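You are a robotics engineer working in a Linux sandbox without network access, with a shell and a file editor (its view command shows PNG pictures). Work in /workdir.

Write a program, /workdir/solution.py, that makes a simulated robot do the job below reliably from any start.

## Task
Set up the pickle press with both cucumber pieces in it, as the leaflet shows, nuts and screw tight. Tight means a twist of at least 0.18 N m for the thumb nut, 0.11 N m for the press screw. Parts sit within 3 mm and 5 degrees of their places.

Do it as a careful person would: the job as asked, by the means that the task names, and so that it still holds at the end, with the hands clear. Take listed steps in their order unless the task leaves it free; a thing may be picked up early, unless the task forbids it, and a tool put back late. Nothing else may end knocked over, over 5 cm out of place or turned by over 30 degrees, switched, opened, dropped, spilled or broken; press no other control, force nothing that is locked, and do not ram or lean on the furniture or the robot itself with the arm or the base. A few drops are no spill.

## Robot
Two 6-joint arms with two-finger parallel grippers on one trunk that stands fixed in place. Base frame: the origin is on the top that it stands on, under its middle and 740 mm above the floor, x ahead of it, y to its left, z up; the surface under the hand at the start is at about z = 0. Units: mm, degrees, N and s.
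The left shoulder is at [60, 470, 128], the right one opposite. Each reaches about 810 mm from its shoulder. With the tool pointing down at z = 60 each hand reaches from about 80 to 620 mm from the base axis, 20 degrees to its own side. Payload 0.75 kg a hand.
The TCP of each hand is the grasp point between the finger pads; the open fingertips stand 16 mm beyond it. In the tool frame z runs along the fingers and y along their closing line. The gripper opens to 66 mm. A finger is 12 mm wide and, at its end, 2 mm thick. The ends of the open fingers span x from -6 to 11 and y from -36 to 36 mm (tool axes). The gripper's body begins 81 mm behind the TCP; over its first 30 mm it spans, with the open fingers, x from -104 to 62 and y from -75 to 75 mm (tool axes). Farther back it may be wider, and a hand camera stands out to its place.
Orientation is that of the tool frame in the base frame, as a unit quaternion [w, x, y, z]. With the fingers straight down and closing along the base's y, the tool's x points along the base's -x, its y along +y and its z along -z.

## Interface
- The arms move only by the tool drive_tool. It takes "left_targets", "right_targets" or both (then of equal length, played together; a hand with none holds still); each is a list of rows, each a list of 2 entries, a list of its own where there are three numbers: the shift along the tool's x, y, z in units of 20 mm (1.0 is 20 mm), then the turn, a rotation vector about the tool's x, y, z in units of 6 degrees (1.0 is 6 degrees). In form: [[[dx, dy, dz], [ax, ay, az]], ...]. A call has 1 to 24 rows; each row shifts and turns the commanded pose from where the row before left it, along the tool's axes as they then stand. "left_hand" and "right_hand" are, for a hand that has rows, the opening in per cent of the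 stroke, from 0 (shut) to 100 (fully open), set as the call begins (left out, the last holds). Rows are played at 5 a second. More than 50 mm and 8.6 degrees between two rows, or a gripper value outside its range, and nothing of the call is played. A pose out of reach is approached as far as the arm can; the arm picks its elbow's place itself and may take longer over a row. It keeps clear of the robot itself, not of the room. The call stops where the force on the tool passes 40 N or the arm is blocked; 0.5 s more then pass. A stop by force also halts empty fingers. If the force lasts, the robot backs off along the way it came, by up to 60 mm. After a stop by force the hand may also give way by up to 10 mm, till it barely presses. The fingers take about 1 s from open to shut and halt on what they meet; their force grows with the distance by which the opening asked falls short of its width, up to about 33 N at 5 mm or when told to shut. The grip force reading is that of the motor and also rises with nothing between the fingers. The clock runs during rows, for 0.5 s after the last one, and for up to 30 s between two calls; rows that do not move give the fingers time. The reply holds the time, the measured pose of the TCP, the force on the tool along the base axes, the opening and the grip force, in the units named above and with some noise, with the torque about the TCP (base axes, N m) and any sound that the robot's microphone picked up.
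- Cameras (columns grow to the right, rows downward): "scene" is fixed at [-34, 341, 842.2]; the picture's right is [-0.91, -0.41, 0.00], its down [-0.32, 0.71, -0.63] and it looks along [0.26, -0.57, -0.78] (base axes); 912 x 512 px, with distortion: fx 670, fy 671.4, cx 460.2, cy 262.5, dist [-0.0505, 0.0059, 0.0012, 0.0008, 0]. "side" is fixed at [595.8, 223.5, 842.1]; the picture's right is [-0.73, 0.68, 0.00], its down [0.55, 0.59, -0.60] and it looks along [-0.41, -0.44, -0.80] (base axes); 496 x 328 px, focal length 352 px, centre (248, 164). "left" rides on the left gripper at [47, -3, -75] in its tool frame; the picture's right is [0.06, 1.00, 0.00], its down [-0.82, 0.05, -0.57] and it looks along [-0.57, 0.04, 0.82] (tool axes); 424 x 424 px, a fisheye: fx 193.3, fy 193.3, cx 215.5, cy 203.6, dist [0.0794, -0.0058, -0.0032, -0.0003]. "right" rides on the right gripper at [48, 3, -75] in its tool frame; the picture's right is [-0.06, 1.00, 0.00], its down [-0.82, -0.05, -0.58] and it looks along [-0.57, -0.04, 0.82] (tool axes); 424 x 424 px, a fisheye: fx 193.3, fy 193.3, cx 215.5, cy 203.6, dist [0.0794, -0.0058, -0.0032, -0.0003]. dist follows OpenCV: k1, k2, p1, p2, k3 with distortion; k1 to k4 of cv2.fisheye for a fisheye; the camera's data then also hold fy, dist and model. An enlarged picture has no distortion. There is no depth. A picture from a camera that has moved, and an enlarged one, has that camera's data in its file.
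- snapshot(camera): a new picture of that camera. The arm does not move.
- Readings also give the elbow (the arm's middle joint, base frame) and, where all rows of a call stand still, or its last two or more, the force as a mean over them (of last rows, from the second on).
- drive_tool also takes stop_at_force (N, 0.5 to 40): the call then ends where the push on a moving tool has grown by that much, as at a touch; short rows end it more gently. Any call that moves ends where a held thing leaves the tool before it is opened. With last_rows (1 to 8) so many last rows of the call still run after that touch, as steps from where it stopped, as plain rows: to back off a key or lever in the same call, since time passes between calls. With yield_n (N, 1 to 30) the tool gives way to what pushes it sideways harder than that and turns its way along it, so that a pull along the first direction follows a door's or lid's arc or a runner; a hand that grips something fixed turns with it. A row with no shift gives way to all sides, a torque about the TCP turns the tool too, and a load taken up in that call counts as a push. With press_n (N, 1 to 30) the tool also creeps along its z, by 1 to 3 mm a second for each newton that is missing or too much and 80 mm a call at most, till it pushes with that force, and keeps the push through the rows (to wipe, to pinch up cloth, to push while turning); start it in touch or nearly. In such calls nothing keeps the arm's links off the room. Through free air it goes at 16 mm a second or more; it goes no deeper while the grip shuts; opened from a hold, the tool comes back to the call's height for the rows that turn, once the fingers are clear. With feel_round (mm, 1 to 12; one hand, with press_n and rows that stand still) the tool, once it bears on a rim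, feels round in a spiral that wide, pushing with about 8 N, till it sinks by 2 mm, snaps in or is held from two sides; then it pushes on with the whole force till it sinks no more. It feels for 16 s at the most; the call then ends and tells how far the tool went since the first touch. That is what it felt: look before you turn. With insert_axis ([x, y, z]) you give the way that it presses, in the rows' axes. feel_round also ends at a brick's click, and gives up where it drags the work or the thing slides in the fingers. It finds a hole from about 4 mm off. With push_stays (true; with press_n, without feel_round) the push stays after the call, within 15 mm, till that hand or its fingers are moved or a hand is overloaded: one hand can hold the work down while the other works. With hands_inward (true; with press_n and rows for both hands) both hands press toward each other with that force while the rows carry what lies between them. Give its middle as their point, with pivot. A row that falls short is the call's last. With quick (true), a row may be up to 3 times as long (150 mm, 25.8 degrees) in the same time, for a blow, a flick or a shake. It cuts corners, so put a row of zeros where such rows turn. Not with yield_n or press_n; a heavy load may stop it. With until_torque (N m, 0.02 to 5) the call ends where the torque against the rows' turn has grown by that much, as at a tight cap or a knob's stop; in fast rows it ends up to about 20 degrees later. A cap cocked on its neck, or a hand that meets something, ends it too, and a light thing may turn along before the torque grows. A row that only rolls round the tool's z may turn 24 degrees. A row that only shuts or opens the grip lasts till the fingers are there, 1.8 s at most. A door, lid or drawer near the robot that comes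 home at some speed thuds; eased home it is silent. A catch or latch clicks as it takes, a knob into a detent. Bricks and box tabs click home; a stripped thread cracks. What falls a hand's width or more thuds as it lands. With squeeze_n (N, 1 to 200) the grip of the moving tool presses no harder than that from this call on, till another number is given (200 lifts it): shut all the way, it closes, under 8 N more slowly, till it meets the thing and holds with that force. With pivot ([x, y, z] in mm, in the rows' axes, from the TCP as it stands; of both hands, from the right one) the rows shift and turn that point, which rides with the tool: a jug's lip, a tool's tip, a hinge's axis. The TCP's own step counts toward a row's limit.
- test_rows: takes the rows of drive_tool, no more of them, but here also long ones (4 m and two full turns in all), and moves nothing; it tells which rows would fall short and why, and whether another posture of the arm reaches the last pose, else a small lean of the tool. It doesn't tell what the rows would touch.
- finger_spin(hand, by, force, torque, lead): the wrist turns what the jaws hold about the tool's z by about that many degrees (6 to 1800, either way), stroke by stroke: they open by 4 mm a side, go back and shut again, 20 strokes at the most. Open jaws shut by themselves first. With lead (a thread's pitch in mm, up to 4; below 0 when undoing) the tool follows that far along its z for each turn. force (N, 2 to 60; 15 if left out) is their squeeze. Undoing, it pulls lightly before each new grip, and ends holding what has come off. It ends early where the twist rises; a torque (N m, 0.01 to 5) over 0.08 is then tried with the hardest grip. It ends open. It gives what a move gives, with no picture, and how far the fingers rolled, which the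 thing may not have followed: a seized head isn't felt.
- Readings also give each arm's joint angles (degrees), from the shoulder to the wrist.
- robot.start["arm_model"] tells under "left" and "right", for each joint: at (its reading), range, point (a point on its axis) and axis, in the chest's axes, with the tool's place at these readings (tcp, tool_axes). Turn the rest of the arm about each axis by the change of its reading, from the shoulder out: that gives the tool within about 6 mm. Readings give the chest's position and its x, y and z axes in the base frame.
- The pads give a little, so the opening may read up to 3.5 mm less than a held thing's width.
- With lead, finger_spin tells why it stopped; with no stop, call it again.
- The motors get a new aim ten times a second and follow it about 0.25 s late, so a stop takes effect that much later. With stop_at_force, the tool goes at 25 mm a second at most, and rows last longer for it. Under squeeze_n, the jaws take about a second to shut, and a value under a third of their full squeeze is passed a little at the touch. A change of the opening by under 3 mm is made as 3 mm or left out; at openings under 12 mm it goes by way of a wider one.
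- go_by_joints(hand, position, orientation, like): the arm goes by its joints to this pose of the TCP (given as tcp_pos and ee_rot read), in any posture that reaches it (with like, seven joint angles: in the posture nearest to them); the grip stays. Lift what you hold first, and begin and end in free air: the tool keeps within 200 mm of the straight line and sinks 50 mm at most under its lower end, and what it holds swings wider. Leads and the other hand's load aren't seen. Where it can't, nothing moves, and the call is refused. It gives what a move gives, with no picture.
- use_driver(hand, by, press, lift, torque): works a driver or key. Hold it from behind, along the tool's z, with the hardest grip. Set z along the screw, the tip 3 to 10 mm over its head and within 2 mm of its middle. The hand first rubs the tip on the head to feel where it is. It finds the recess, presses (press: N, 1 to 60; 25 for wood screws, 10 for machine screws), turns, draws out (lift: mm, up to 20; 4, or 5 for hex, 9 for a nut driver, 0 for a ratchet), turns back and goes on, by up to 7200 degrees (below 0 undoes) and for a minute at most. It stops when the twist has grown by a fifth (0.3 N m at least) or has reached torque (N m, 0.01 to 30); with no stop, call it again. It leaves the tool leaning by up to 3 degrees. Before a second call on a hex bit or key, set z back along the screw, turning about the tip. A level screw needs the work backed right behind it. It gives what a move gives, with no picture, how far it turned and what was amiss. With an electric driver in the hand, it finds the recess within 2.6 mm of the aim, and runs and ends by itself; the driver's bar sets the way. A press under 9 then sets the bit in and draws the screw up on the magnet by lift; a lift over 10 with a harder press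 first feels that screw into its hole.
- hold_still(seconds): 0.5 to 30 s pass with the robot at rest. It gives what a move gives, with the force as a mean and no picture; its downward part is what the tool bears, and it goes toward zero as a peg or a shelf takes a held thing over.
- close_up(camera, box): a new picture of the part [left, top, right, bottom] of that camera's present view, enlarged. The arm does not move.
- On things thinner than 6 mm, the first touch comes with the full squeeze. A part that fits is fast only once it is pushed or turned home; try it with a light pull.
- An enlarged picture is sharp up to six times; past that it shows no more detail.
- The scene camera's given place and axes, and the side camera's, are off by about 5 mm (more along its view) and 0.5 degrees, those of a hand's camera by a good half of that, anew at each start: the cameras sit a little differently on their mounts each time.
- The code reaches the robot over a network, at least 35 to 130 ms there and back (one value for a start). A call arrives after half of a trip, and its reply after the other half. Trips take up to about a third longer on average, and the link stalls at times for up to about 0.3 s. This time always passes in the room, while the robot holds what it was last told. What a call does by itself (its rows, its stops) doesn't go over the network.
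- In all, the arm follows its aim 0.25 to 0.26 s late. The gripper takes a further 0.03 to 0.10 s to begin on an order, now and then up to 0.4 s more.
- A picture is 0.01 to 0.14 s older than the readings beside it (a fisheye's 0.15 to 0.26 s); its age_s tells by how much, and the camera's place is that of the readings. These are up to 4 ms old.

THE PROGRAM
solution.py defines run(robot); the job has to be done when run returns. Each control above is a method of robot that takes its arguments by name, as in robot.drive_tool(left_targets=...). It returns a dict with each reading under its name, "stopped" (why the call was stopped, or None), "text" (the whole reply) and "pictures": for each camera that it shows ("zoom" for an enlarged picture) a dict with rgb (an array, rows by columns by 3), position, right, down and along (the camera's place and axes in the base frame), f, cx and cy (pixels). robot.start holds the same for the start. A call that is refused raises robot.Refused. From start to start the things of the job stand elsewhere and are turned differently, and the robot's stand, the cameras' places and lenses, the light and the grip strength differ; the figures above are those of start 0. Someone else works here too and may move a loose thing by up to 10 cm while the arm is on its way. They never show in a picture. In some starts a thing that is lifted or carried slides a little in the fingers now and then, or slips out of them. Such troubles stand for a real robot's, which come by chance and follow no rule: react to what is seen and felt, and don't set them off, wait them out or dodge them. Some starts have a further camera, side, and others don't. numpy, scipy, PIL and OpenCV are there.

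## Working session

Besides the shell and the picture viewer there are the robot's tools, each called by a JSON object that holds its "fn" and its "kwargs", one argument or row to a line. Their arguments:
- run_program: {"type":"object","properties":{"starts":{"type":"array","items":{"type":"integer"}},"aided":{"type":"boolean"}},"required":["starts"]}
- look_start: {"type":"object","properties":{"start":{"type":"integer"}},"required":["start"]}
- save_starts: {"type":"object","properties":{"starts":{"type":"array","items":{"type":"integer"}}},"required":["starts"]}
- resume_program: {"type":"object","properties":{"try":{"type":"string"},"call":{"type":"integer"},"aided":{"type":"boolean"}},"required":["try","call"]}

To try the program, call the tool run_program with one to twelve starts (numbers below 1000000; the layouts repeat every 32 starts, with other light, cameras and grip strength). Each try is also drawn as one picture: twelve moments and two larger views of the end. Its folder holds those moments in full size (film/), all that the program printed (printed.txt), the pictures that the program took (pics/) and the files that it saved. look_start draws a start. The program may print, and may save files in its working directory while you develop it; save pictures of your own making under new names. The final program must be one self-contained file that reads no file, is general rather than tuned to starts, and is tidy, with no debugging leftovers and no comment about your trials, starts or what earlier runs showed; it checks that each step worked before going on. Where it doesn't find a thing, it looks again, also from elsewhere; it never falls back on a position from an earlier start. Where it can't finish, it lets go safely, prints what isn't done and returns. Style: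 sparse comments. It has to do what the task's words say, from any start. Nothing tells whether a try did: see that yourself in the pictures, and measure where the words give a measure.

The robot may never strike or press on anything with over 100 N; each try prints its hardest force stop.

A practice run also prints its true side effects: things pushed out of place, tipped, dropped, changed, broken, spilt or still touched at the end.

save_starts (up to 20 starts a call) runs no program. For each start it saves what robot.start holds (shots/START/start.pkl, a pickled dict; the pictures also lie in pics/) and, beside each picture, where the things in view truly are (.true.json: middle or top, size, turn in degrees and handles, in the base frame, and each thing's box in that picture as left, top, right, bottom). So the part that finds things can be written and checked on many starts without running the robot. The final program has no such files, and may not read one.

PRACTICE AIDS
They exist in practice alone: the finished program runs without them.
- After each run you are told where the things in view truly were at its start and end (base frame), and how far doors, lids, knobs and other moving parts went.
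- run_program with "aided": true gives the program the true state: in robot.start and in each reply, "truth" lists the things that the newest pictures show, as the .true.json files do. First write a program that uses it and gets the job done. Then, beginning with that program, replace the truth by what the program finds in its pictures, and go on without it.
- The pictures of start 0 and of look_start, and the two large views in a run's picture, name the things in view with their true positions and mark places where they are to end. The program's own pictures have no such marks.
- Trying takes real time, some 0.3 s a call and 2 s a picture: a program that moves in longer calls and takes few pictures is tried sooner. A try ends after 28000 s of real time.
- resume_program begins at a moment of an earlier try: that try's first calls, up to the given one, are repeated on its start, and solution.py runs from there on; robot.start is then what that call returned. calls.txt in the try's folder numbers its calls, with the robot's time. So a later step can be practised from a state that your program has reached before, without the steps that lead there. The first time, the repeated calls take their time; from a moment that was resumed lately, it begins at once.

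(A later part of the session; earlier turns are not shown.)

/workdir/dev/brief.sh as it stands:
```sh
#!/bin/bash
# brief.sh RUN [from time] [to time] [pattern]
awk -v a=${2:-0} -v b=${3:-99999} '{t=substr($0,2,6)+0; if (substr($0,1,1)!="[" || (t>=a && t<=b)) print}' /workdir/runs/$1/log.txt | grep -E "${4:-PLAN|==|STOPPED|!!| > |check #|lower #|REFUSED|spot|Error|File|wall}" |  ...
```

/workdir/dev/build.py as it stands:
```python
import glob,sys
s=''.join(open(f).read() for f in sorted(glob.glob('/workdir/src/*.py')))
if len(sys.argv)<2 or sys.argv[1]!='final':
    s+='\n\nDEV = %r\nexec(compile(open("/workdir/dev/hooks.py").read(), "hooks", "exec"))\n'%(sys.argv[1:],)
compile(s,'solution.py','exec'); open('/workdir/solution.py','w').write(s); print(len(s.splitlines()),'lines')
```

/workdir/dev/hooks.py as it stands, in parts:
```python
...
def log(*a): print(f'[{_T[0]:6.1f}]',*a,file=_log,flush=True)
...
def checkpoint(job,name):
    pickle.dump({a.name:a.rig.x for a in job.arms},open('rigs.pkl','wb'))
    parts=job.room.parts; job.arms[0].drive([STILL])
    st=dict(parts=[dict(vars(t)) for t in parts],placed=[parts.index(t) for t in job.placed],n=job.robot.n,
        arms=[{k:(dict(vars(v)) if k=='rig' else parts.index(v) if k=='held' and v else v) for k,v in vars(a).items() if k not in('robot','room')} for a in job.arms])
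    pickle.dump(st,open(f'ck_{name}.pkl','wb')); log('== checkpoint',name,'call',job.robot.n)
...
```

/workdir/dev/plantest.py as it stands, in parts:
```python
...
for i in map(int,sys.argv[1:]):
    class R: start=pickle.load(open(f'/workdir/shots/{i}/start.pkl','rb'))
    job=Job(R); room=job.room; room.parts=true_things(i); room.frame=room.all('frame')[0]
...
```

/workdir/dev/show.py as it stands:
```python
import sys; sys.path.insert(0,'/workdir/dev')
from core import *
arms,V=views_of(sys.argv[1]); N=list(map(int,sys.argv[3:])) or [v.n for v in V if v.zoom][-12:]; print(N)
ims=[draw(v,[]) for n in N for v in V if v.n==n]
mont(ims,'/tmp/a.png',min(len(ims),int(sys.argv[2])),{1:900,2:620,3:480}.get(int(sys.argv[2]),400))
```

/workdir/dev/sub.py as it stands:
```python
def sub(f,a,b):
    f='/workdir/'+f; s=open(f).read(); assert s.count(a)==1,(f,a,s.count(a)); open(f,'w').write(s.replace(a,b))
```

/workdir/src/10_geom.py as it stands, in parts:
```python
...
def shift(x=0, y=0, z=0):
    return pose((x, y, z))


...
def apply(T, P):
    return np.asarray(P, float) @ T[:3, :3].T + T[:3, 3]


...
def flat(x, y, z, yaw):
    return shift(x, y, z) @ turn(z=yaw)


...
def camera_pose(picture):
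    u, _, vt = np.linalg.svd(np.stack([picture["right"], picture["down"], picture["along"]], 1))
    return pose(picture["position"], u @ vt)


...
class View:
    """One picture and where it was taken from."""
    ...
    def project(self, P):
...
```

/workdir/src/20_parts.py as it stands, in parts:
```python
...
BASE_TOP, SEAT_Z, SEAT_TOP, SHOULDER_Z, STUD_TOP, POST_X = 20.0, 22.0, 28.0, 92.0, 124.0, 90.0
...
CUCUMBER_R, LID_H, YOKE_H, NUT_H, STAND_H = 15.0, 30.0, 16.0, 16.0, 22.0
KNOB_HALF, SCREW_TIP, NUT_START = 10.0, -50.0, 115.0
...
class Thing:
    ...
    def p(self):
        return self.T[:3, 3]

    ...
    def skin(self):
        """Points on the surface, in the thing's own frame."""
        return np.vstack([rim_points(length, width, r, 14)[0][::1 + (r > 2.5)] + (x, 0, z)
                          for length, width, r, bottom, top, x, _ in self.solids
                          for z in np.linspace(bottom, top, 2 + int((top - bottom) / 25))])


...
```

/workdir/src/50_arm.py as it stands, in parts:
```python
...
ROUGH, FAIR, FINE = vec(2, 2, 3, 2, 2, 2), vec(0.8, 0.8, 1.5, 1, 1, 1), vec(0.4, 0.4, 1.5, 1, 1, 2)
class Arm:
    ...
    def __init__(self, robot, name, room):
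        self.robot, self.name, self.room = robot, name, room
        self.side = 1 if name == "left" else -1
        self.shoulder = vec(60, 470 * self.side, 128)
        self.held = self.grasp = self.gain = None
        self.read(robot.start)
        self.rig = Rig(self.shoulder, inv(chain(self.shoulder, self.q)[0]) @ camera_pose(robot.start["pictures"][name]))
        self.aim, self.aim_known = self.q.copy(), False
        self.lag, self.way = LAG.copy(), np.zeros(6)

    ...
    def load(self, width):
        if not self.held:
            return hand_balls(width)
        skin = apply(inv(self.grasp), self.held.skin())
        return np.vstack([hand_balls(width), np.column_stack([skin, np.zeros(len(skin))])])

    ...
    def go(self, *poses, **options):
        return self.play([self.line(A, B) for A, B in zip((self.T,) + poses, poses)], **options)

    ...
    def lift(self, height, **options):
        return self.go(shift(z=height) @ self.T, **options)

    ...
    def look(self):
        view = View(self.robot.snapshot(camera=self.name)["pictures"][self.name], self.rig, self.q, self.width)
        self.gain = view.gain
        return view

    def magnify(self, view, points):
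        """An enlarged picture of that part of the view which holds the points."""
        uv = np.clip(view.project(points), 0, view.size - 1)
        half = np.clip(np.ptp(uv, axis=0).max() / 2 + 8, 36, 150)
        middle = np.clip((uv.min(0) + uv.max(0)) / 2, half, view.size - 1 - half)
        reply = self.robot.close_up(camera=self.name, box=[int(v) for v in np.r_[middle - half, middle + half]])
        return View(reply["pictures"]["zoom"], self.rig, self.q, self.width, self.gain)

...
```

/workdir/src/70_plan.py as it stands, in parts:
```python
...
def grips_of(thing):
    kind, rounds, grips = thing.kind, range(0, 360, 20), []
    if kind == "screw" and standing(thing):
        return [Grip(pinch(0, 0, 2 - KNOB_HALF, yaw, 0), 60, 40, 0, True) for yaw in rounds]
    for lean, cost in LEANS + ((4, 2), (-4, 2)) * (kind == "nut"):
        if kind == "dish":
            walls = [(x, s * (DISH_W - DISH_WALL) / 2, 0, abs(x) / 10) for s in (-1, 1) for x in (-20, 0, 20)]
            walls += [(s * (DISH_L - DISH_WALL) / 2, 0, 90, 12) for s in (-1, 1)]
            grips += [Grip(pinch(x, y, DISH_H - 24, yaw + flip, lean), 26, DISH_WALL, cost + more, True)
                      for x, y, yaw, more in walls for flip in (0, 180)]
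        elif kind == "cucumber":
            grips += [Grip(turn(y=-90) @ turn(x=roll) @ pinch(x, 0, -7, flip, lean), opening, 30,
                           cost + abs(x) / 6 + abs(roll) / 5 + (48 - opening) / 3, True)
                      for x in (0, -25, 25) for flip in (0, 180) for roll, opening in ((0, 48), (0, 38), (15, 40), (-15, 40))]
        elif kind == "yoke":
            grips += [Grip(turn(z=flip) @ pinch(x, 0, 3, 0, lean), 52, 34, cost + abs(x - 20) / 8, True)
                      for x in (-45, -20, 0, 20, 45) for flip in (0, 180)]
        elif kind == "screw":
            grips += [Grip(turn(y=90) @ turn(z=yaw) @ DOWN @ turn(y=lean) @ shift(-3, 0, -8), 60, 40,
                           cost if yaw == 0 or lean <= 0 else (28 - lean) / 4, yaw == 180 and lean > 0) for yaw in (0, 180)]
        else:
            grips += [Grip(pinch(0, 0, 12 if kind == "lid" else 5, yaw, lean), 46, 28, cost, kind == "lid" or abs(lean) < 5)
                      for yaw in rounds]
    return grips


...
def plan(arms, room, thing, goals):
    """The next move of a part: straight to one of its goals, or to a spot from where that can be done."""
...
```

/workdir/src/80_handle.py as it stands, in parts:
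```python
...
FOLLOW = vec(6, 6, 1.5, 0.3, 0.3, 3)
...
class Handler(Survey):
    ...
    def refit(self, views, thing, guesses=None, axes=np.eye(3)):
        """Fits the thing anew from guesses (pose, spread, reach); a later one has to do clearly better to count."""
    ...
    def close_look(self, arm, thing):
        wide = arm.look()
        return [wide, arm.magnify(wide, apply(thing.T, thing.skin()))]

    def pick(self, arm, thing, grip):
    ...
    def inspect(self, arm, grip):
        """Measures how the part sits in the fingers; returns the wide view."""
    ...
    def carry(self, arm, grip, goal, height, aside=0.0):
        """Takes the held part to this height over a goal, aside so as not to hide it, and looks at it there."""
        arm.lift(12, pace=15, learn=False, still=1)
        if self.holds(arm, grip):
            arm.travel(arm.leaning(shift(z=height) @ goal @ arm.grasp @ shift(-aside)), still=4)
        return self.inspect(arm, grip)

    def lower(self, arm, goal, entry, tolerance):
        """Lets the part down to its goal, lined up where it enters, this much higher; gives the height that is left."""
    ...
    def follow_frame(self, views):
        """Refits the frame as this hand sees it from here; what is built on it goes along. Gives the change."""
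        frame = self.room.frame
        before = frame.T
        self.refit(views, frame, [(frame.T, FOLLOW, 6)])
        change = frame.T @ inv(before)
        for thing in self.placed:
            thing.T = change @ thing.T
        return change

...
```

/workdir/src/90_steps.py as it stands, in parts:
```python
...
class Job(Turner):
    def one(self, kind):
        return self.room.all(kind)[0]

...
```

View /tmp/a.png

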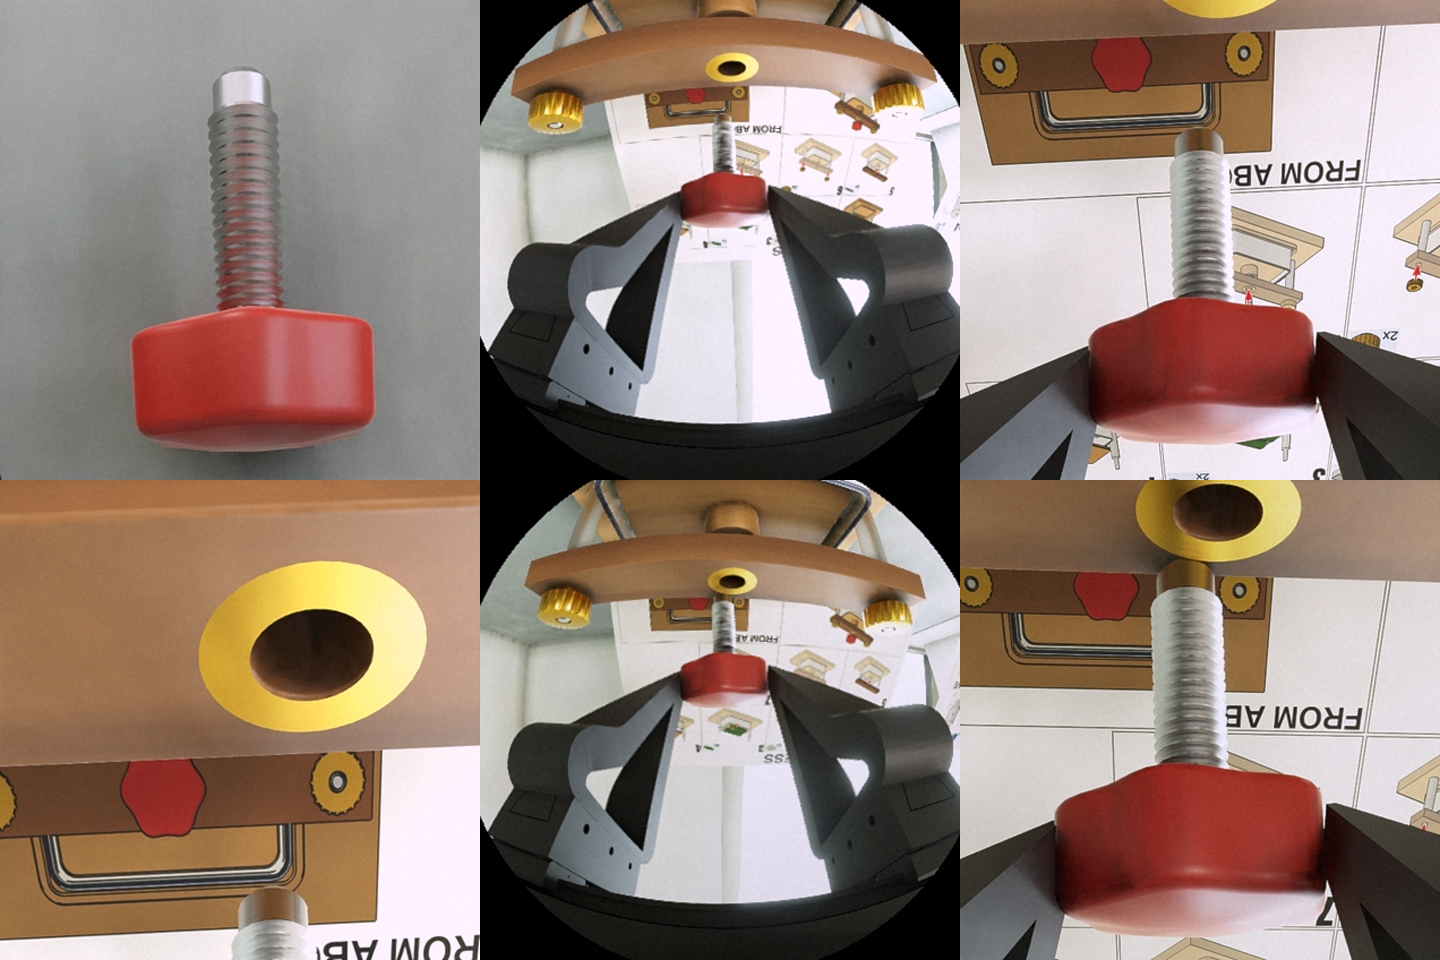

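```bash
cd /workdir && grep -h inspect runs/023_start37/log.txt runs/023_start34/log.txt | sed 's/  */ /g' | cut -c1-90; python3 - <<'E'
import sys; sys.path.insert(0,'/workdir/dev')
from sub import sub
sub('src/70_plan.py','@ shift(-3, 0, -8), 60, 40,','@ shift(-3, 0, 0), 60, 40,')
sub('src/80_handle.py','''[(frame.T, FOLLOW, 6)])''','''[(frame.T, FOLLOW, 6), (frame.T, FOLLOW * (3, 3, 1, 1, 1, 3), 20)])''')
import pickle,numpy as np
P=np.array([pickle.load(open(f'/workdir/shots/{i}/start.pkl','rb'))['pictures']['scene']['position'] for i in range(32)]); print(P.min(0),P.max(0)); print(P[:8])
E
cat > dev/x.py <<'E'
room=job.room; screw=job.one('screw'); yoke=job.one('yoke')
def tru(): log('     TRUE',[(x['centre'],x['yaw'],x['tilt'],x['foot_top_z']) for x in _TR if x['name'] in('yoke bar','press screw')])
goals=[room.frame.T @ flat(0,0,SHOULDER_Z+YOKE_H-SCREW_TIP-10,yaw) for yaw in range(0,360,15)]
m=plan(job.arms,room,screw,goals); arm,grip,goal=m.arm,m.grip,m.goal
job.pick(arm,screw,grip); g0=arm.grasp
arm.lift(15); job.close_look(arm,screw); tru()
wide=job.carry(arm,grip,goal,30); log(arm.q); tru(); 
goal=job.follow_frame([wide])@goal
job.refit([wide],yoke,[(yoke.T,FOLLOW,5),(yoke.T,FOLLOW*2,16)]); goal[:2,3]=yoke.p[:2]
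arm.go(shift(z=22)@goal@arm.grasp,still=4); wide=job.inspect(arm,grip); tru()
z=arm.magnify(wide,apply(goal,[(x,y,SCREW_TIP+10+h) for x in(-14,14) for y in (-14,14) for h in(0,14)]))
job.refit([wide,z],yoke,[(yoke.T,FOLLOW,4)]); goal[:2,3]=yoke.p[:2]
robot.close_up(camera='scene',box=[int(v) for v in (View(robot.start['pictures'].get('scene') or robot.snapshot(camera='scene')['pictures']['scene']).project(screw.p-(0,0,25))[[0,1,0,1]]+(-70,-45,70,45))])
checkpoint(job,'stand_screw')
job.lower(arm,goal,10,FINE); v=arm.look(); arm.magnify(v,apply(screw.T,screw.skin())); tru()
E
python3 dev/build.py x 023_start37 tighten_nuts
```

```text
[ 127.7] inspect #67 w 2.6 off [-0.04 -0.11 -0.45 0.3 -0.16 -0.26] dish [ 393.55 -117.61 3
[ 172.4] inspect #94 w 27.8 off [-0.75 -0.7 -0.31 -0.1 0.48 -0.48] cucumber [ 415.06 -120.
[ 208.1] inspect #118 w 27.8 off [-10.17 -1.54 8.07 0.31 -13.4 -1.56] cucumber [ 376.74 -1
[ 244.1] inspect #142 w 28.5 off [-1.63 0.22 -0.59 -0.16 -0.47 0.17] lid [ 394.11 -120.65 
[ 279.8] inspect #171 w 33.0 off [-1.45 0.39 -0.31 -0. -0.27 -0.31] yoke [ 397.17 -117.01 
[ 320.7] inspect #201 w 26.9 off [-0.16 0.36 -0.79 0.1 0.17 -0.04] nut [ 412.03 -197. 145.
[ 491.2] inspect #303 w 25.9 off [-0.88 0.28 -0.72 0.3 0.14 0.04] nut [411.9 -12.02 152.42
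[ 128.6] inspect #66 w 2.3 off [ 1. 0.37 -0.09 0.18 -0.07 0.15] dish [346.25 -68.5 44.14] 
[ 174.4] inspect #95 w 27.7 off [-1.51 0.26 1.25 -0.12 -2.62 0.28] cucumber [363.39 -68.92
[ 236.0] inspect #128 w 27.7 off [-0.93 0.11 0.32 0.15 -1.34 -0.11] cucumber [330.58 -69.2
[ 276.0] inspect #154 w 28.4 off [ 1.79 0.71 1.83 0.49 -0.08 0.11] lid [343.27 -70.76 90.1
[ 315.6] inspect #185 w 33.0 off [-0.55 0.34 -1.19 -0.06 -0.27 -0.22] yoke [346.26 -67.35 
[ 353.6] inspect #211 w 26.4 off [-1.49 0.12 -0.59 -0.07 0.04 0.08] nut [ 363.9 -147.64 14
[ 712.5] inspect #417 w 27.1 off [ 0.49 0.15 -0.06 0.17 0.52 -0.09] nut [357.75 2.86 145.1
[-838.1  -14.4  647.7] [ 110.4 1485.7 1401.3]
[[ -34.   341.   842.2]
 [-161.5  515.9  815.5]
 [-308.8  420.2  675.8]
 [ 110.4  832.2 1030.9]
 [ -83.7  764.  1044.3]
 [  -7.1  462.9  900.7]
 [ -23.3  342.3  901.4]
 [-240.4  868.2 1401.3]]
1580 lines
```

{"fn": "resume_program", "kwargs": {
  "try": "023_start37",
  "call": 394,
  "aided": true
}}

```text
start 37: the program ran to its end; ended at 663 s after 7 calls; force stops 0; side effects: none; picture: runs/026_start37/film.png
truly, at the start (base frame, mm): enamel dish middle [410.0, 156.0, 25.0], turned 107.0 degrees; cucumber piece middle [94.0, 45.0, 15.0], turned 126.0 degrees; cucumber piece middle [284.0, 94.0, 21.0], turned -75.0 degrees; drop lid middle [410.0, -412.0, 15.0], turned -34.0 degrees; yoke bar middle [243.0, -107.0, 8.0], turned -102.0 degrees; thumb nut middle [168.0, -105.0, 8.0], turned 65.0 degrees; thumb nut middle [80.0, -204.0, 8.0], turned -10.0 degrees; press screw middle [192.0, -330.0, 21.0], turned 123.0 degrees; press frame middle [395.0, -120.0, 62.0], turned -90.0 degrees; bamboo board middle [254.0, 86.0, 5.0], turned -75.0 degrees; screw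 stand middle [300.0, -298.0, 11.0], turned -90.0 degrees; new cartridge middle [335.0, 300.0, 38.0], turned 90.0 degrees; leaflet middle [609.0, -51.0, 133.0], turned -92.0 degrees; lock knob middle [355.0, 470.0, 159.0], turned -90.0 degrees; sealing collar middle [355.0, 470.0, 116.0], turned -90.0 degrees; filter housing middle [355.0, 470.0, 87.0], turned 90.0 degrees
truly, at the end (base frame, mm): enamel dish middle [393.0, -116.0, 47.0], turned 88.0 degrees; drop lid middle [394.0, -116.0, 71.0], turned 87.0 degrees; yoke bar middle [392.0, -116.0, 100.0], turned -92.0 degrees; thumb nut middle [390.0, -205.0, 116.0], turned 0.0 degrees; thumb nut middle [396.0, -26.0, 116.0], turned -74.0 degrees; press screw middle [192.0, -330.0, 21.0], turned 123.0 degrees; screw stand middle [300.0, -298.0, 11.0], turned -90.0 degrees; lock knob middle [355.0, 470.0, 159.0], turned -90.0 degrees; filter housing middle [355.0, 470.0, 87.0], turned 90.0 degrees; stained cartridge middle [355.0, 470.0, 70.0], turned 90.0 degrees; new cartridge middle [335.0, 300.0, 38.0], turned 90.0 degrees; press frame middle [393.0, -115.0, 62.0], turned -92.0 degrees; leaflet middle [614.0, 500.0, 133.0], turned -90.0 degrees; steel tray middle [335.0, 660.0, 14.0], turned -90.0 degrees; bamboo board middle [254.0, 87.0, 5.0], turned -75.0 degrees
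```

```bash
cd /workdir; dev/brief.sh 026_start37 0 9999 . ; python3 dev/show.py 026_start37 4
```

```text
[650.4] PLAN screw [204.6 -347.97 20.8 ] right final=True cost 1.7 lean 29 G [-1.41 0. 2.65] goal [400.18 -121.79 148.19]
[658.6] refit #398 True screw [206.49 -348.44 20.51] h-56.7 t93.0 s0.81/97 TRUE [192.0, -330.0, 21.0] 123.0
[661.2] > drive_tool 400 | right hand out of reach, approached as far as the arm can: row 3 (row 3: the arm would meet the robot's body; short by 5.0 mm and 0.0 degrees)
[662.6] !! pick Retry 1311
[662.6] Traceback (most recent call last):
 File "trial", line 8, in run
 File "x", line 5, in <module>
 File "hooks", line 39, in g
 File "solution.py", line 1311, in pick
 raise Retry
<run_path>.Retry
[662.6] wall 10
[398]
```

View /tmp/a.png

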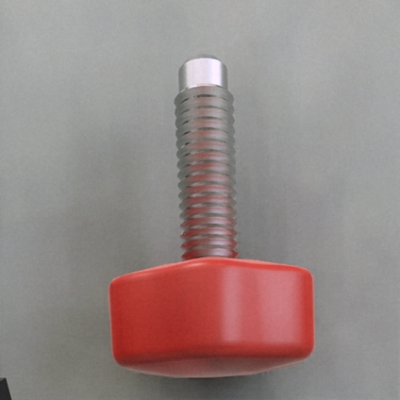

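```bash
cd /workdir && wc -l src/*.py dev/*.py && cat src/10_geom.py src/20_parts.py
```

```text
  261 src/10_geom.py
  192 src/20_parts.py
  131 src/30_fit.py
  112 src/40_find.py
  296 src/50_arm.py
  106 src/60_survey.py
  119 src/70_plan.py
  199 src/80_handle.py
   66 src/85_thread.py
   94 src/90_steps.py
   84 dev/ba0.py
    5 dev/build.py
   89 dev/core.py
   76 dev/hooks.py
   45 dev/lib0.py
    9 dev/mont.py
   18 dev/plantest.py
    5 dev/show.py
    2 dev/sub.py
   17 dev/trial.py
   11 dev/truth.py
   56 dev/vis0.py
   15 dev/x.py
 2008 total
"""Assembles the pickle press: dish, cucumbers, lid, yoke, thumb nuts, press screw.

Poses are 4 x 4 matrices in the base frame; lengths are in mm, angles in degrees.
"""
import itertools
from collections import namedtuple
from functools import lru_cache

import cv2
import numpy as np
from scipy.spatial.transform import Rotation

norm = np.linalg.norm


class Failed(Exception):
    """A step cannot be carried on."""


class Retry(Exception):
    """The part is not where it was thought to be; its step begins again."""


# ---------------------------------------------------------------- geometry

def vec(*v):
    return np.array(v, float)


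def unit(v):
    return v / (norm(v, axis=-1, keepdims=True) + 1e-12)


def pose(p=(0, 0, 0), R=None):
    T = np.eye(4)
    T[:3, 3] = p
    if R is not None:
        T[:3, :3] = R
    return T


def shift(x=0, y=0, z=0):
    return pose((x, y, z))


def turn(x=0, y=0, z=0):
    return pose(R=cv2.Rodrigues(np.radians(vec(x, y, z)))[0])


def inv(T):
    return pose(-T[:3, :3].T @ T[:3, 3], T[:3, :3].T)


def apply(T, P):
    return np.asarray(P, float) @ T[:3, :3].T + T[:3, 3]


def rotvec(R):
    return np.degrees(Rotation.from_matrix(R[:3, :3]).as_rotvec())


def nudge(T, twist):
    """T moved by twist[:3] and turned about its own origin by twist[3:], both in base axes."""
    return pose(T[:3, 3] + twist[:3], (turn(*twist[3:]) @ T)[:3, :3])


def between(A, B):
    """The twist that nudges A onto B."""
    return np.r_[B[:3, 3] - A[:3, 3], rotvec(B[:3, :3] @ A[:3, :3].T)]


def blend(A, B, share):
    return nudge(A, between(A, B) * share)


def angle(a, b):
    return np.degrees(np.arctan2(norm(np.cross(a, b)), np.dot(a, b)))


def heading(v):
    return np.degrees(np.arctan2(v[1], v[0]))


def tilt(T):
    return angle(T[:3, 2], (0, 0, 1))


def flat(x, y, z, yaw):
    return shift(x, y, z) @ turn(z=yaw)


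def apart(A, B):
    return norm(A[:2, 3] - B[:2, 3])


def halves(T):
    return [T, T @ turn(z=180)]


def nearest(poses, T):
    return min(poses, key=lambda P: norm(between(P, T)))


def around(p, reach):
    return p[0] - reach, p[0] + reach, p[1] - reach, p[1] + reach


DOWN = turn(y=180)

# ---------------------------------------------------------------- arm kinematics

UPPER, CRANK, FORE, HAND = 300.0, 60.0, 300.0, 199.7
Q_LOW = vec(-170, -100, 25, -120, 10, -168)
Q_HIGH = vec(170, 67, 172, 120, 122, 168)


def chain(shoulder, q):
    """Tool pose, and the axis of each joint with a point on it."""
    A = pose(shoulder) @ turn(z=q[0])
    E = A @ turn(y=q[1]) @ shift(CRANK, 0, UPPER) @ turn(y=q[2])
    W = E @ shift(z=FORE) @ turn(z=q[3]) @ turn(y=q[4])
    T = W @ turn(z=q[5]) @ shift(z=HAND)
    axes = np.array([A[:3, 2], A[:3, 1], A[:3, 1], E[:3, 2], W[:3, 1], W[:3, 2]])
    points = np.array([shoulder, shoulder, E[:3, 3], W[:3, 3], W[:3, 3], W[:3, 3]])
    return T, axes, points


def twists(shoulder, q):
    """The tool's twist for a degree of each joint."""
    T, axes, points = chain(shoulder, q)
    return np.hstack([np.radians(np.cross(axes, T[:3, 3] - points)), axes]).T


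def joints(shoulder, T):
    """Joint angles for a tool pose, elbow up; out of reach the elbow comes out straight."""
    w = T[:3, 3] - HAND * T[:3, 2] - shoulder
    r, upper, crank = norm(w[:2]), np.hypot(UPPER, CRANK), np.arctan2(CRANK, UPPER)
    bend = np.arccos(np.clip((w @ w - upper ** 2 - FORE ** 2) / (2 * upper * FORE), -1, 1))
    lean = np.arctan2(r, w[2]) - np.arctan2(FORE * np.sin(bend), upper + FORE * np.cos(bend))
    q = np.degrees([np.arctan2(w[1], w[0]), lean - crank, bend + crank])
    M = (turn(z=q[0]) @ turn(y=q[1] + q[2]))[:3, :3].T @ T[:3, :3]
    wrist = np.arctan2(M[1, 2], M[0, 2]), np.arccos(np.clip(M[2, 2], -1, 1)), np.arctan2(M[2, 1], -M[2, 0])
    return np.r_[q, np.degrees(wrist)]


class Rig:
    """How an arm and its camera truly lie: joint offsets (6), sag (2) and camera mount (6)."""

    SIGMA = vec(1.5, 1.0, 1.5, 4.0, 2.5, 3.0, 0.8, 0.8, 3.0, 3.0, 3.0, 0.5, 0.5, 0.5)

    def __init__(self, shoulder, mount):
        self.shoulder, self.mount = shoulder, mount
        self.x, self.mean, self.sigma = np.zeros(14), np.zeros(14), self.SIGMA.copy()

    def levers(self, q):
        _, _, points = chain(self.shoulder, q)
        return norm(points[3, :2] - points[1, :2]) / 400 - 1, norm(points[3, :2] - points[2, :2]) / 300 - 1

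    def offsets(self, q):
        d = self.x[:6].copy()
        d[1:3] += self.x[6:8] * self.levers(q)
        return d

    def tool(self, q):
        return chain(self.shoulder, q + self.offsets(q))[0]

    def solve(self, T):
        q = joints(self.shoulder, T)
        return q - self.offsets(q)

    def eye(self):
        """The camera in the tool frame; its mount error turns about the TCP."""
        return pose(self.x[8:11]) @ turn(*self.x[11:]) @ self.mount

    def jacobian(self, q):
        """The camera's twist for each of the 14 figures."""
        T, axes, points = chain(self.shoulder, q + self.offsets(q))
        c, R = (T @ self.eye())[:3, 3], T[:3, :3].T
        J = np.hstack([np.radians(np.cross(axes, c - points)), axes])
        sag = J[1:3] * vec(*self.levers(q))[:, None]
        return np.vstack([J, sag, np.hstack([R, 0 * R]), np.hstack([np.radians(np.cross(R, c - T[:3, 3])), R])]).T


# ---------------------------------------------------------------- cameras

def camera_pose(picture):
    u, _, vt = np.linalg.svd(np.stack([picture["right"], picture["down"], picture["along"]], 1))
    return pose(picture["position"], u @ vt)


def sample(image, uv):
    grid = uv.reshape(len(uv), -1, 2).astype(np.float32)
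    out = cv2.remap(image, grid[..., 0], grid[..., 1], cv2.INTER_LINEAR, borderMode=cv2.BORDER_REPLICATE)
    return out.reshape(uv.shape[:-1] + image.shape[2:])


class View:
    """One picture and where it was taken from."""

    def __init__(self, picture, rig=None, q=None, width=0.0, gain=None):
        self.f = vec(picture["f"], picture.get("fy", picture["f"]))
        self.c = vec(picture["cx"], picture["cy"]) - 0.5
        self.model, self.k = picture.get("model"), picture.get("dist")
        self.rig, self.q, self.width, self.read = rig, q, width, camera_pose(picture)
        self.slack, self.colours = np.zeros(6), None
        rgb = np.asarray(picture["rgb"], np.float32)
        self.gain = self._white(rgb) if gain is None else gain
        self.rgb = rgb * self.gain
        self.size = vec(rgb.shape[1], rgb.shape[0])
        self.place()
        self.mask = self.finger_mask()

    @staticmethod
    def _white(rgb):
        px = rgb[::3, ::3].reshape(-1, 3)
        top = px.max(1)
        grey = px[(top > 70) & (top < 235) & (np.ptp(px, axis=1) < 0.22 * top)]
        if len(grey) < 200:
            return np.ones(3, np.float32)
        return np.median(grey.mean(1, keepdims=True) / grey, axis=0).astype(np.float32)

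    def place(self):
        self.T = nudge(self.rig.tool(self.q) @ self.rig.eye() if self.rig else self.read, self.slack)
        self.origin = self.T[:3, 3]
        self.tool = self.T @ inv(self.rig.eye()) if self.rig else None

    def project(self, P):
        x, y, z = np.moveaxis((np.asarray(P, float) - self.origin) @ self.T[:3, :3], -1, 0)
        k = self.k
        if self.model == "fisheye":
            r = np.hypot(x, y) + 1e-9
            t = np.arctan2(r, z)
            s = np.minimum(t * t, 2.0)
            g = t * (1 + s * (k[0] + s * (k[1] + s * (k[2] + s * k[3])))) / r
            u, v = x * g, y * g
        else:
            z = np.maximum(z, 1e-3)
            u, v = x / z, y / z
            if k is not None:
                s = np.minimum(u * u + v * v, 2.0)
                g = 1 + s * (k[0] + s * (k[1] + s * k[4]))
                u, v = (u * g + 2 * k[2] * u * v + k[3] * (s + 2 * u * u),
                        v * g + 2 * k[3] * u * v + k[2] * (s + 2 * v * v))
        return np.stack([u, v], -1) * self.f + self.c

    def inside(self, uv, margin=2):
        ok = ((uv > margin) & (uv < self.size - 1 - margin)).all(-1)
        if self.model == "fisheye":
            ok &= norm(uv - self.c, axis=-1) < 1.19 * self.f[0] - margin
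        return ok

    def finger_mask(self, grow=3):
        """True where the fingers or the gripper's rail fill the picture."""
        mask = np.zeros(self.rgb.shape[:2], np.uint8)
        if self.rig:
            for piece in gripper_pieces(self.width):
                uv = np.clip(self.project(apply(self.tool, piece)), -2e4, 2e4)
                cv2.fillConvexPoly(mask, cv2.convexHull(np.round(uv).astype(np.int32)), 1)
            size = 2 * int(grow * max(1, self.f[0] / 300)) + 1
            mask = cv2.dilate(mask, np.ones((size, size), np.uint8))
        return mask


# ---------------------------------------------------------------- the parts

BASE_TOP, SEAT_Z, SEAT_TOP, SHOULDER_Z, STUD_TOP, POST_X = 20.0, 22.0, 28.0, 92.0, 124.0, 90.0
DISH_L, DISH_W, DISH_H, DISH_WALL, DISH_FLOOR = 130.0, 85.0, 50.0, 3.0, 4.0
CUCUMBER_R, LID_H, YOKE_H, NUT_H, STAND_H = 15.0, 30.0, 16.0, 16.0, 22.0
KNOB_HALF, SCREW_TIP, NUT_START = 10.0, -50.0, 115.0

# Solids are upright prisms: length, width, corner radius, bottom, top, x of the middle, wall.
SOLIDS = {
    "frame": [(224, 130, 2, 0, BASE_TOP, 0, 0), (147, 102, 12, BASE_TOP, SEAT_TOP, 0, 6)]
    + [(16, 16, 8, BASE_TOP, SHOULDER_Z, x, 0) for x in (-POST_X, POST_X)]
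    + [(8, 8, 4, SHOULDER_Z, STUD_TOP, x, 0) for x in (-POST_X, POST_X)],
    "dish": [(DISH_L, DISH_W, 10, 0, DISH_H, 0, DISH_WALL), (DISH_L, DISH_W, 10, 0, DISH_FLOOR, 0, 0)],
    "cucumber": [(30, 30, 15, -50, 50, 0, 0)],
    "lid": [(118, 73, 8, 0, 8, 0, 0), (28, 28, 14, 8, LID_H, 0, 0)],
    "yoke": [(216, 34, 1, 0, YOKE_H, 0, 0)],
    "nut": [(28, 28, 14, 0, NUT_H, 0, 0)],
    "screw": [(41, 41, 20.5, -KNOB_HALF, KNOB_HALF, 0, 0), (10, 10, 5, SCREW_TIP, -KNOB_HALF, 0, 0)],
    "stand": [(48, 48, 1, 0, STAND_H, 0, 0)],
    "board": [(100, 112, 1, 0, 9, 0, 0)],
    "cartridge": [(54, 54, 27, 0, 75, 0, 0)],
}


def prism_distance(P, solid):
    length, width, r, bottom, top, x, wall = solid
    a, b = np.abs(P[..., 0] - x) - length / 2 + r, np.abs(P[..., 1]) - width / 2 + r
    side = np.hypot(np.maximum(a, 0), np.maximum(b, 0)) + np.minimum(np.maximum(a, b), 0) - r
    if wall:
        side = np.abs(side + wall / 2) - wall / 2
    up = np.maximum(bottom - P[..., 2], P[..., 2] - top)
    return np.hypot(np.maximum(side, 0), np.maximum(up, 0)) + np.minimum(np.maximum(side, up), 0)


@lru_cache(maxsize=None)
def rim_points(length, width, r, step=4.0):
    """Points round a rounded rectangle, with their outward normals."""
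    points, normals = [], []
    for k in range(4):
        a, b = (length / 2, width / 2) if k % 2 == 0 else (width / 2, length / 2)
        n, m = int(2 * (b - r) / step), (int(np.clip(r / 2, 4, 7)) if r > 2.5 else 0)
        arc = (np.arange(m) + 0.5) * np.pi / 2 / max(m, 1)
        out = np.column_stack([np.cos(arc), np.sin(arc), 0 * arc])
        side = np.column_stack([np.full(n, a), ((np.arange(n) + 0.5) / max(n, 1) * 2 - 1) * (b - r), np.zeros(n)])
        R = turn(z=90 * k)
        points.append(apply(R, np.vstack([side, vec(a - r, b - r, 0) + r * out])))
        normals.append(apply(R, np.vstack([np.tile(vec(1, 0, 0), (n, 1)), out])))
    return np.vstack(points), np.vstack(normals)


# An edge is (points, tangents, outward directions, look); the look says what changes across it.

def loop(length, width, r, z, look, x=0.0):
    P, N = rim_points(length, width, r)
    return P + (x, 0, z), np.cross((0, 0, 1), N), N, look


def ring(r, z, look, x=0.0):
    return loop(2 * r, 2 * r, r, z, look, x)


def outline(eye, length, width, r, bottom, top, look):
    P, T, N, _ = loop(length, width, r, 0, look)
    near = ((eye - P) * N).sum(1) > 0
    if eye[2] < bottom:
        near = ~near
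    P[:, 2] = np.where(near, bottom, top)
    return P, T, N, look


def end_arc(eye, r, z, outward, look):
    """The half of an end face's rim that is part of the outline."""
    P, T, N, _ = ring(r, z, look)
    keep = (unit(eye - P) * N).sum(1) * np.sign((z - eye[2]) * outward) > 0.12
    return P[keep], T[keep], unit(N[keep] + (0, 0, outward)), look


def flanks(eye, r, bottom, top, look, x=0.0):
    d = eye[:2] - (x, 0)
    z = np.linspace(bottom, top, max(3, int((top - bottom) / 3)) if norm(d) > 1.3 * r else 0)
    a = np.arctan2(d[1], d[0]) + np.arccos(min(1, r / (norm(d) + 1e-9))) * np.repeat([1, -1], len(z))
    N = np.column_stack([np.cos(a), np.sin(a), 0 * a])
    return r * N + np.column_stack([0 * a + x, 0 * a, np.tile(z, 2)]), np.tile(vec(0, 0, 1), (len(a), 1)), N, look


def edges_of(kind, eye):
    if kind == "frame":
        studs = [e for x in (-POST_X, POST_X)
                 for e in (flanks(eye, 4, SHOULDER_Z + 3, STUD_TOP - 2, "steel", x), ring(3, STUD_TOP, "steel", x))]
        return [outline(eye, 224, 130, 1, 0, BASE_TOP, "wood")] + studs
    if kind == "dish":
        return [loop(DISH_L - 2.4, DISH_W - 2.4, 8.8, DISH_H - 0.8, "bead")]
    if kind == "cucumber":
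        return [flanks(eye, 14.7, -48, 48, "green")] + [
            end_arc(eye, 14.7, 49.8 * s, s, "green") for s in (-1, 1)]
    if kind == "lid":
        return [outline(eye, 117.2, 72.2, 8, 0, 8, "wood"), ring(10.5, LID_H, "disc")]
    if kind == "yoke":
        return [outline(eye, 215.6, 33.6, 1, 0, YOKE_H, "wood"), ring(6, YOKE_H, "hole"), ring(12, YOKE_H, "insert")] + [
            ring(4.6, YOKE_H, "hole", x) for x in (-POST_X, POST_X)]
    if kind == "nut":
        return [ring(13.85, NUT_H, "brass"), ring(4.37, NUT_H, "bore")]
    if kind == "screw":
        return [flanks(eye, 5, SCREW_TIP + 6, -KNOB_HALF - 2, "steel"), end_arc(eye, 3.6, SCREW_TIP, -1, "steel"),
                flanks(eye, 20.3, 3 - KNOB_HALF, KNOB_HALF - 3, "red")] + [
            end_arc(eye, 19, KNOB_HALF * s, s, "red") for s in (-1, 1)]
    if kind == "stand":
        return [outline(eye, 48, 48, 1, 0, STAND_H, "wood"), ring(6.2, STAND_H, "hole")]
    if kind == "cartridge":
        return [ring(27, 75, "disc")]
    return [outline(eye, 100, 112, 1, 0, 8, "brass")]


# Weights of red, green and blue that give a value which rises outward across the edge.
LOOKS = {
    "wood": (-1, 0, 1), "hole": (1, 0, 0), "bore": (0.5, 0.5, -0.7), "disc": (1, 0, -1), "insert": (0, -0.6, 1),
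    "green": (1, -1, 0), "red": (-1, 1, 0), "brass": (-0.5, -0.5, 1), "dark": (0.4, 0.3, 0.3), "bead": (1, 0, -0.6),
}

RESTING = vec(30, 30, 0.3, 0.15, 0.15, 20)


class Thing:
    def __init__(self, kind, T, sigma=RESTING, solids=None):
        self.kind, self.T, self.sigma, self.solids = kind, T, sigma, solids or SOLIDS[kind]
        self.axes = np.eye(3)  # of sigma, which says how far a fit may move the thing
        self.score, self.support, self.seen = 0.0, 0.0, 0

    @property
    def p(self):
        return self.T[:3, 3]

    def distance(self, P):
        Q = apply(inv(self.T), P)
        return np.min([prism_distance(Q, s) for s in self.solids], axis=0)

    def edges(self, origin):
        return edges_of(self.kind, apply(inv(self.T), origin))

    def skin(self):
        """Points on the surface, in the thing's own frame."""
        return np.vstack([rim_points(length, width, r, 14)[0][::1 + (r > 2.5)] + (x, 0, z)
                          for length, width, r, bottom, top, x, _ in self.solids
                          for z in np.linspace(bottom, top, 2 + int((top - bottom) / 25))])


# The finger's cross-section along the tool's z: z, x from, x to, y from, y to (y from the pad).
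FINGER = np.array([(16, -1, 9.5, 0, 2), (-35, -22, 19, 6, 21), (-48, -27, 29, 8, 25), (-60, -31, 27, 9, 25),
                   (-72, -22, 23, 10, 25)], float)


def finger_points(width, side, low=-72.0, high=16.0, step=6.0):
    z = np.linspace(low, high, int((high - low) / step) + 1)
    x0, x1, y0, y1 = (np.interp(z, FINGER[::-1, 0], FINGER[::-1, k]) for k in (1, 2, 3, 4))
    return np.vstack([np.column_stack([x0 + (x1 - x0) * a, side * (width / 2 + y), z])
                      for a in np.linspace(0, 1, 4) for y in (y0, y1)])


def gripper_pieces(width):
    rail = np.array([(x, y, z) for x, z in ((-22, -66), (22, -74)) for y in (-75, -30, 0, 30, 75)], float)
    return [finger_points(width, s, *span) for s in (-1, 1) for span in ((-35, 16), (-72, -36))] + [rail]


# The rest of the hand as balls (x, y, z, radius): rail, the two cameras, motor and wrist.
BODY = np.array([(0, y, -99, 23) for y in (-56, -28, 0, 28, 56)] + [(48, 0, -82, 17), (30, 0, -105, 20)]
                + [(x, y, -116, 22) for x in (-84, -50) for y in (-5, 5)] + [(0, 0, z, 38) for z in (-130, -165, -200)], float)


@lru_cache(maxsize=64)
def hand_balls(width):
    fingers = np.vstack([finger_points(width, s, step=9.0) for s in (-1, 1)])
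    return np.vstack([np.column_stack([fingers, np.zeros(len(fingers))]), BODY])


class Fingers(Thing):
    """The open fingers, whose outline shows where the camera sits on the hand."""

    def __init__(self, view):
        super().__init__("fingers", view.tool, vec(4, 4, 4, 1e-3, 1e-3, 1e-3), [(1, 1, 0, 0, 1, 0, 0)])
        self.width = view.width

    def edges(self, origin):
        lines = (((8.5, 0.2, 16), (0, 0.2, 16), (0, -1, 0.5)), ((-1.4, 0.45, 14), (-17, 5.3, -24), (-1, -1, 0)),
                 ((9.8, 2.5, 14), (16.6, 15.1, -20), (1, 1, 0)))
        out = []
        for side, (a, b, n) in itertools.product((-1, 1), lines):
            mirror = vec(1, side, 1)
            P = (np.linspace(a, b, 14) + (0, self.width / 2, 0)) * mirror
            out.append((P, np.tile(unit(P[1] - P[0]), (14, 1)), np.tile(unit(vec(*n)) * mirror, (14, 1)), "dark"))
        return out
```

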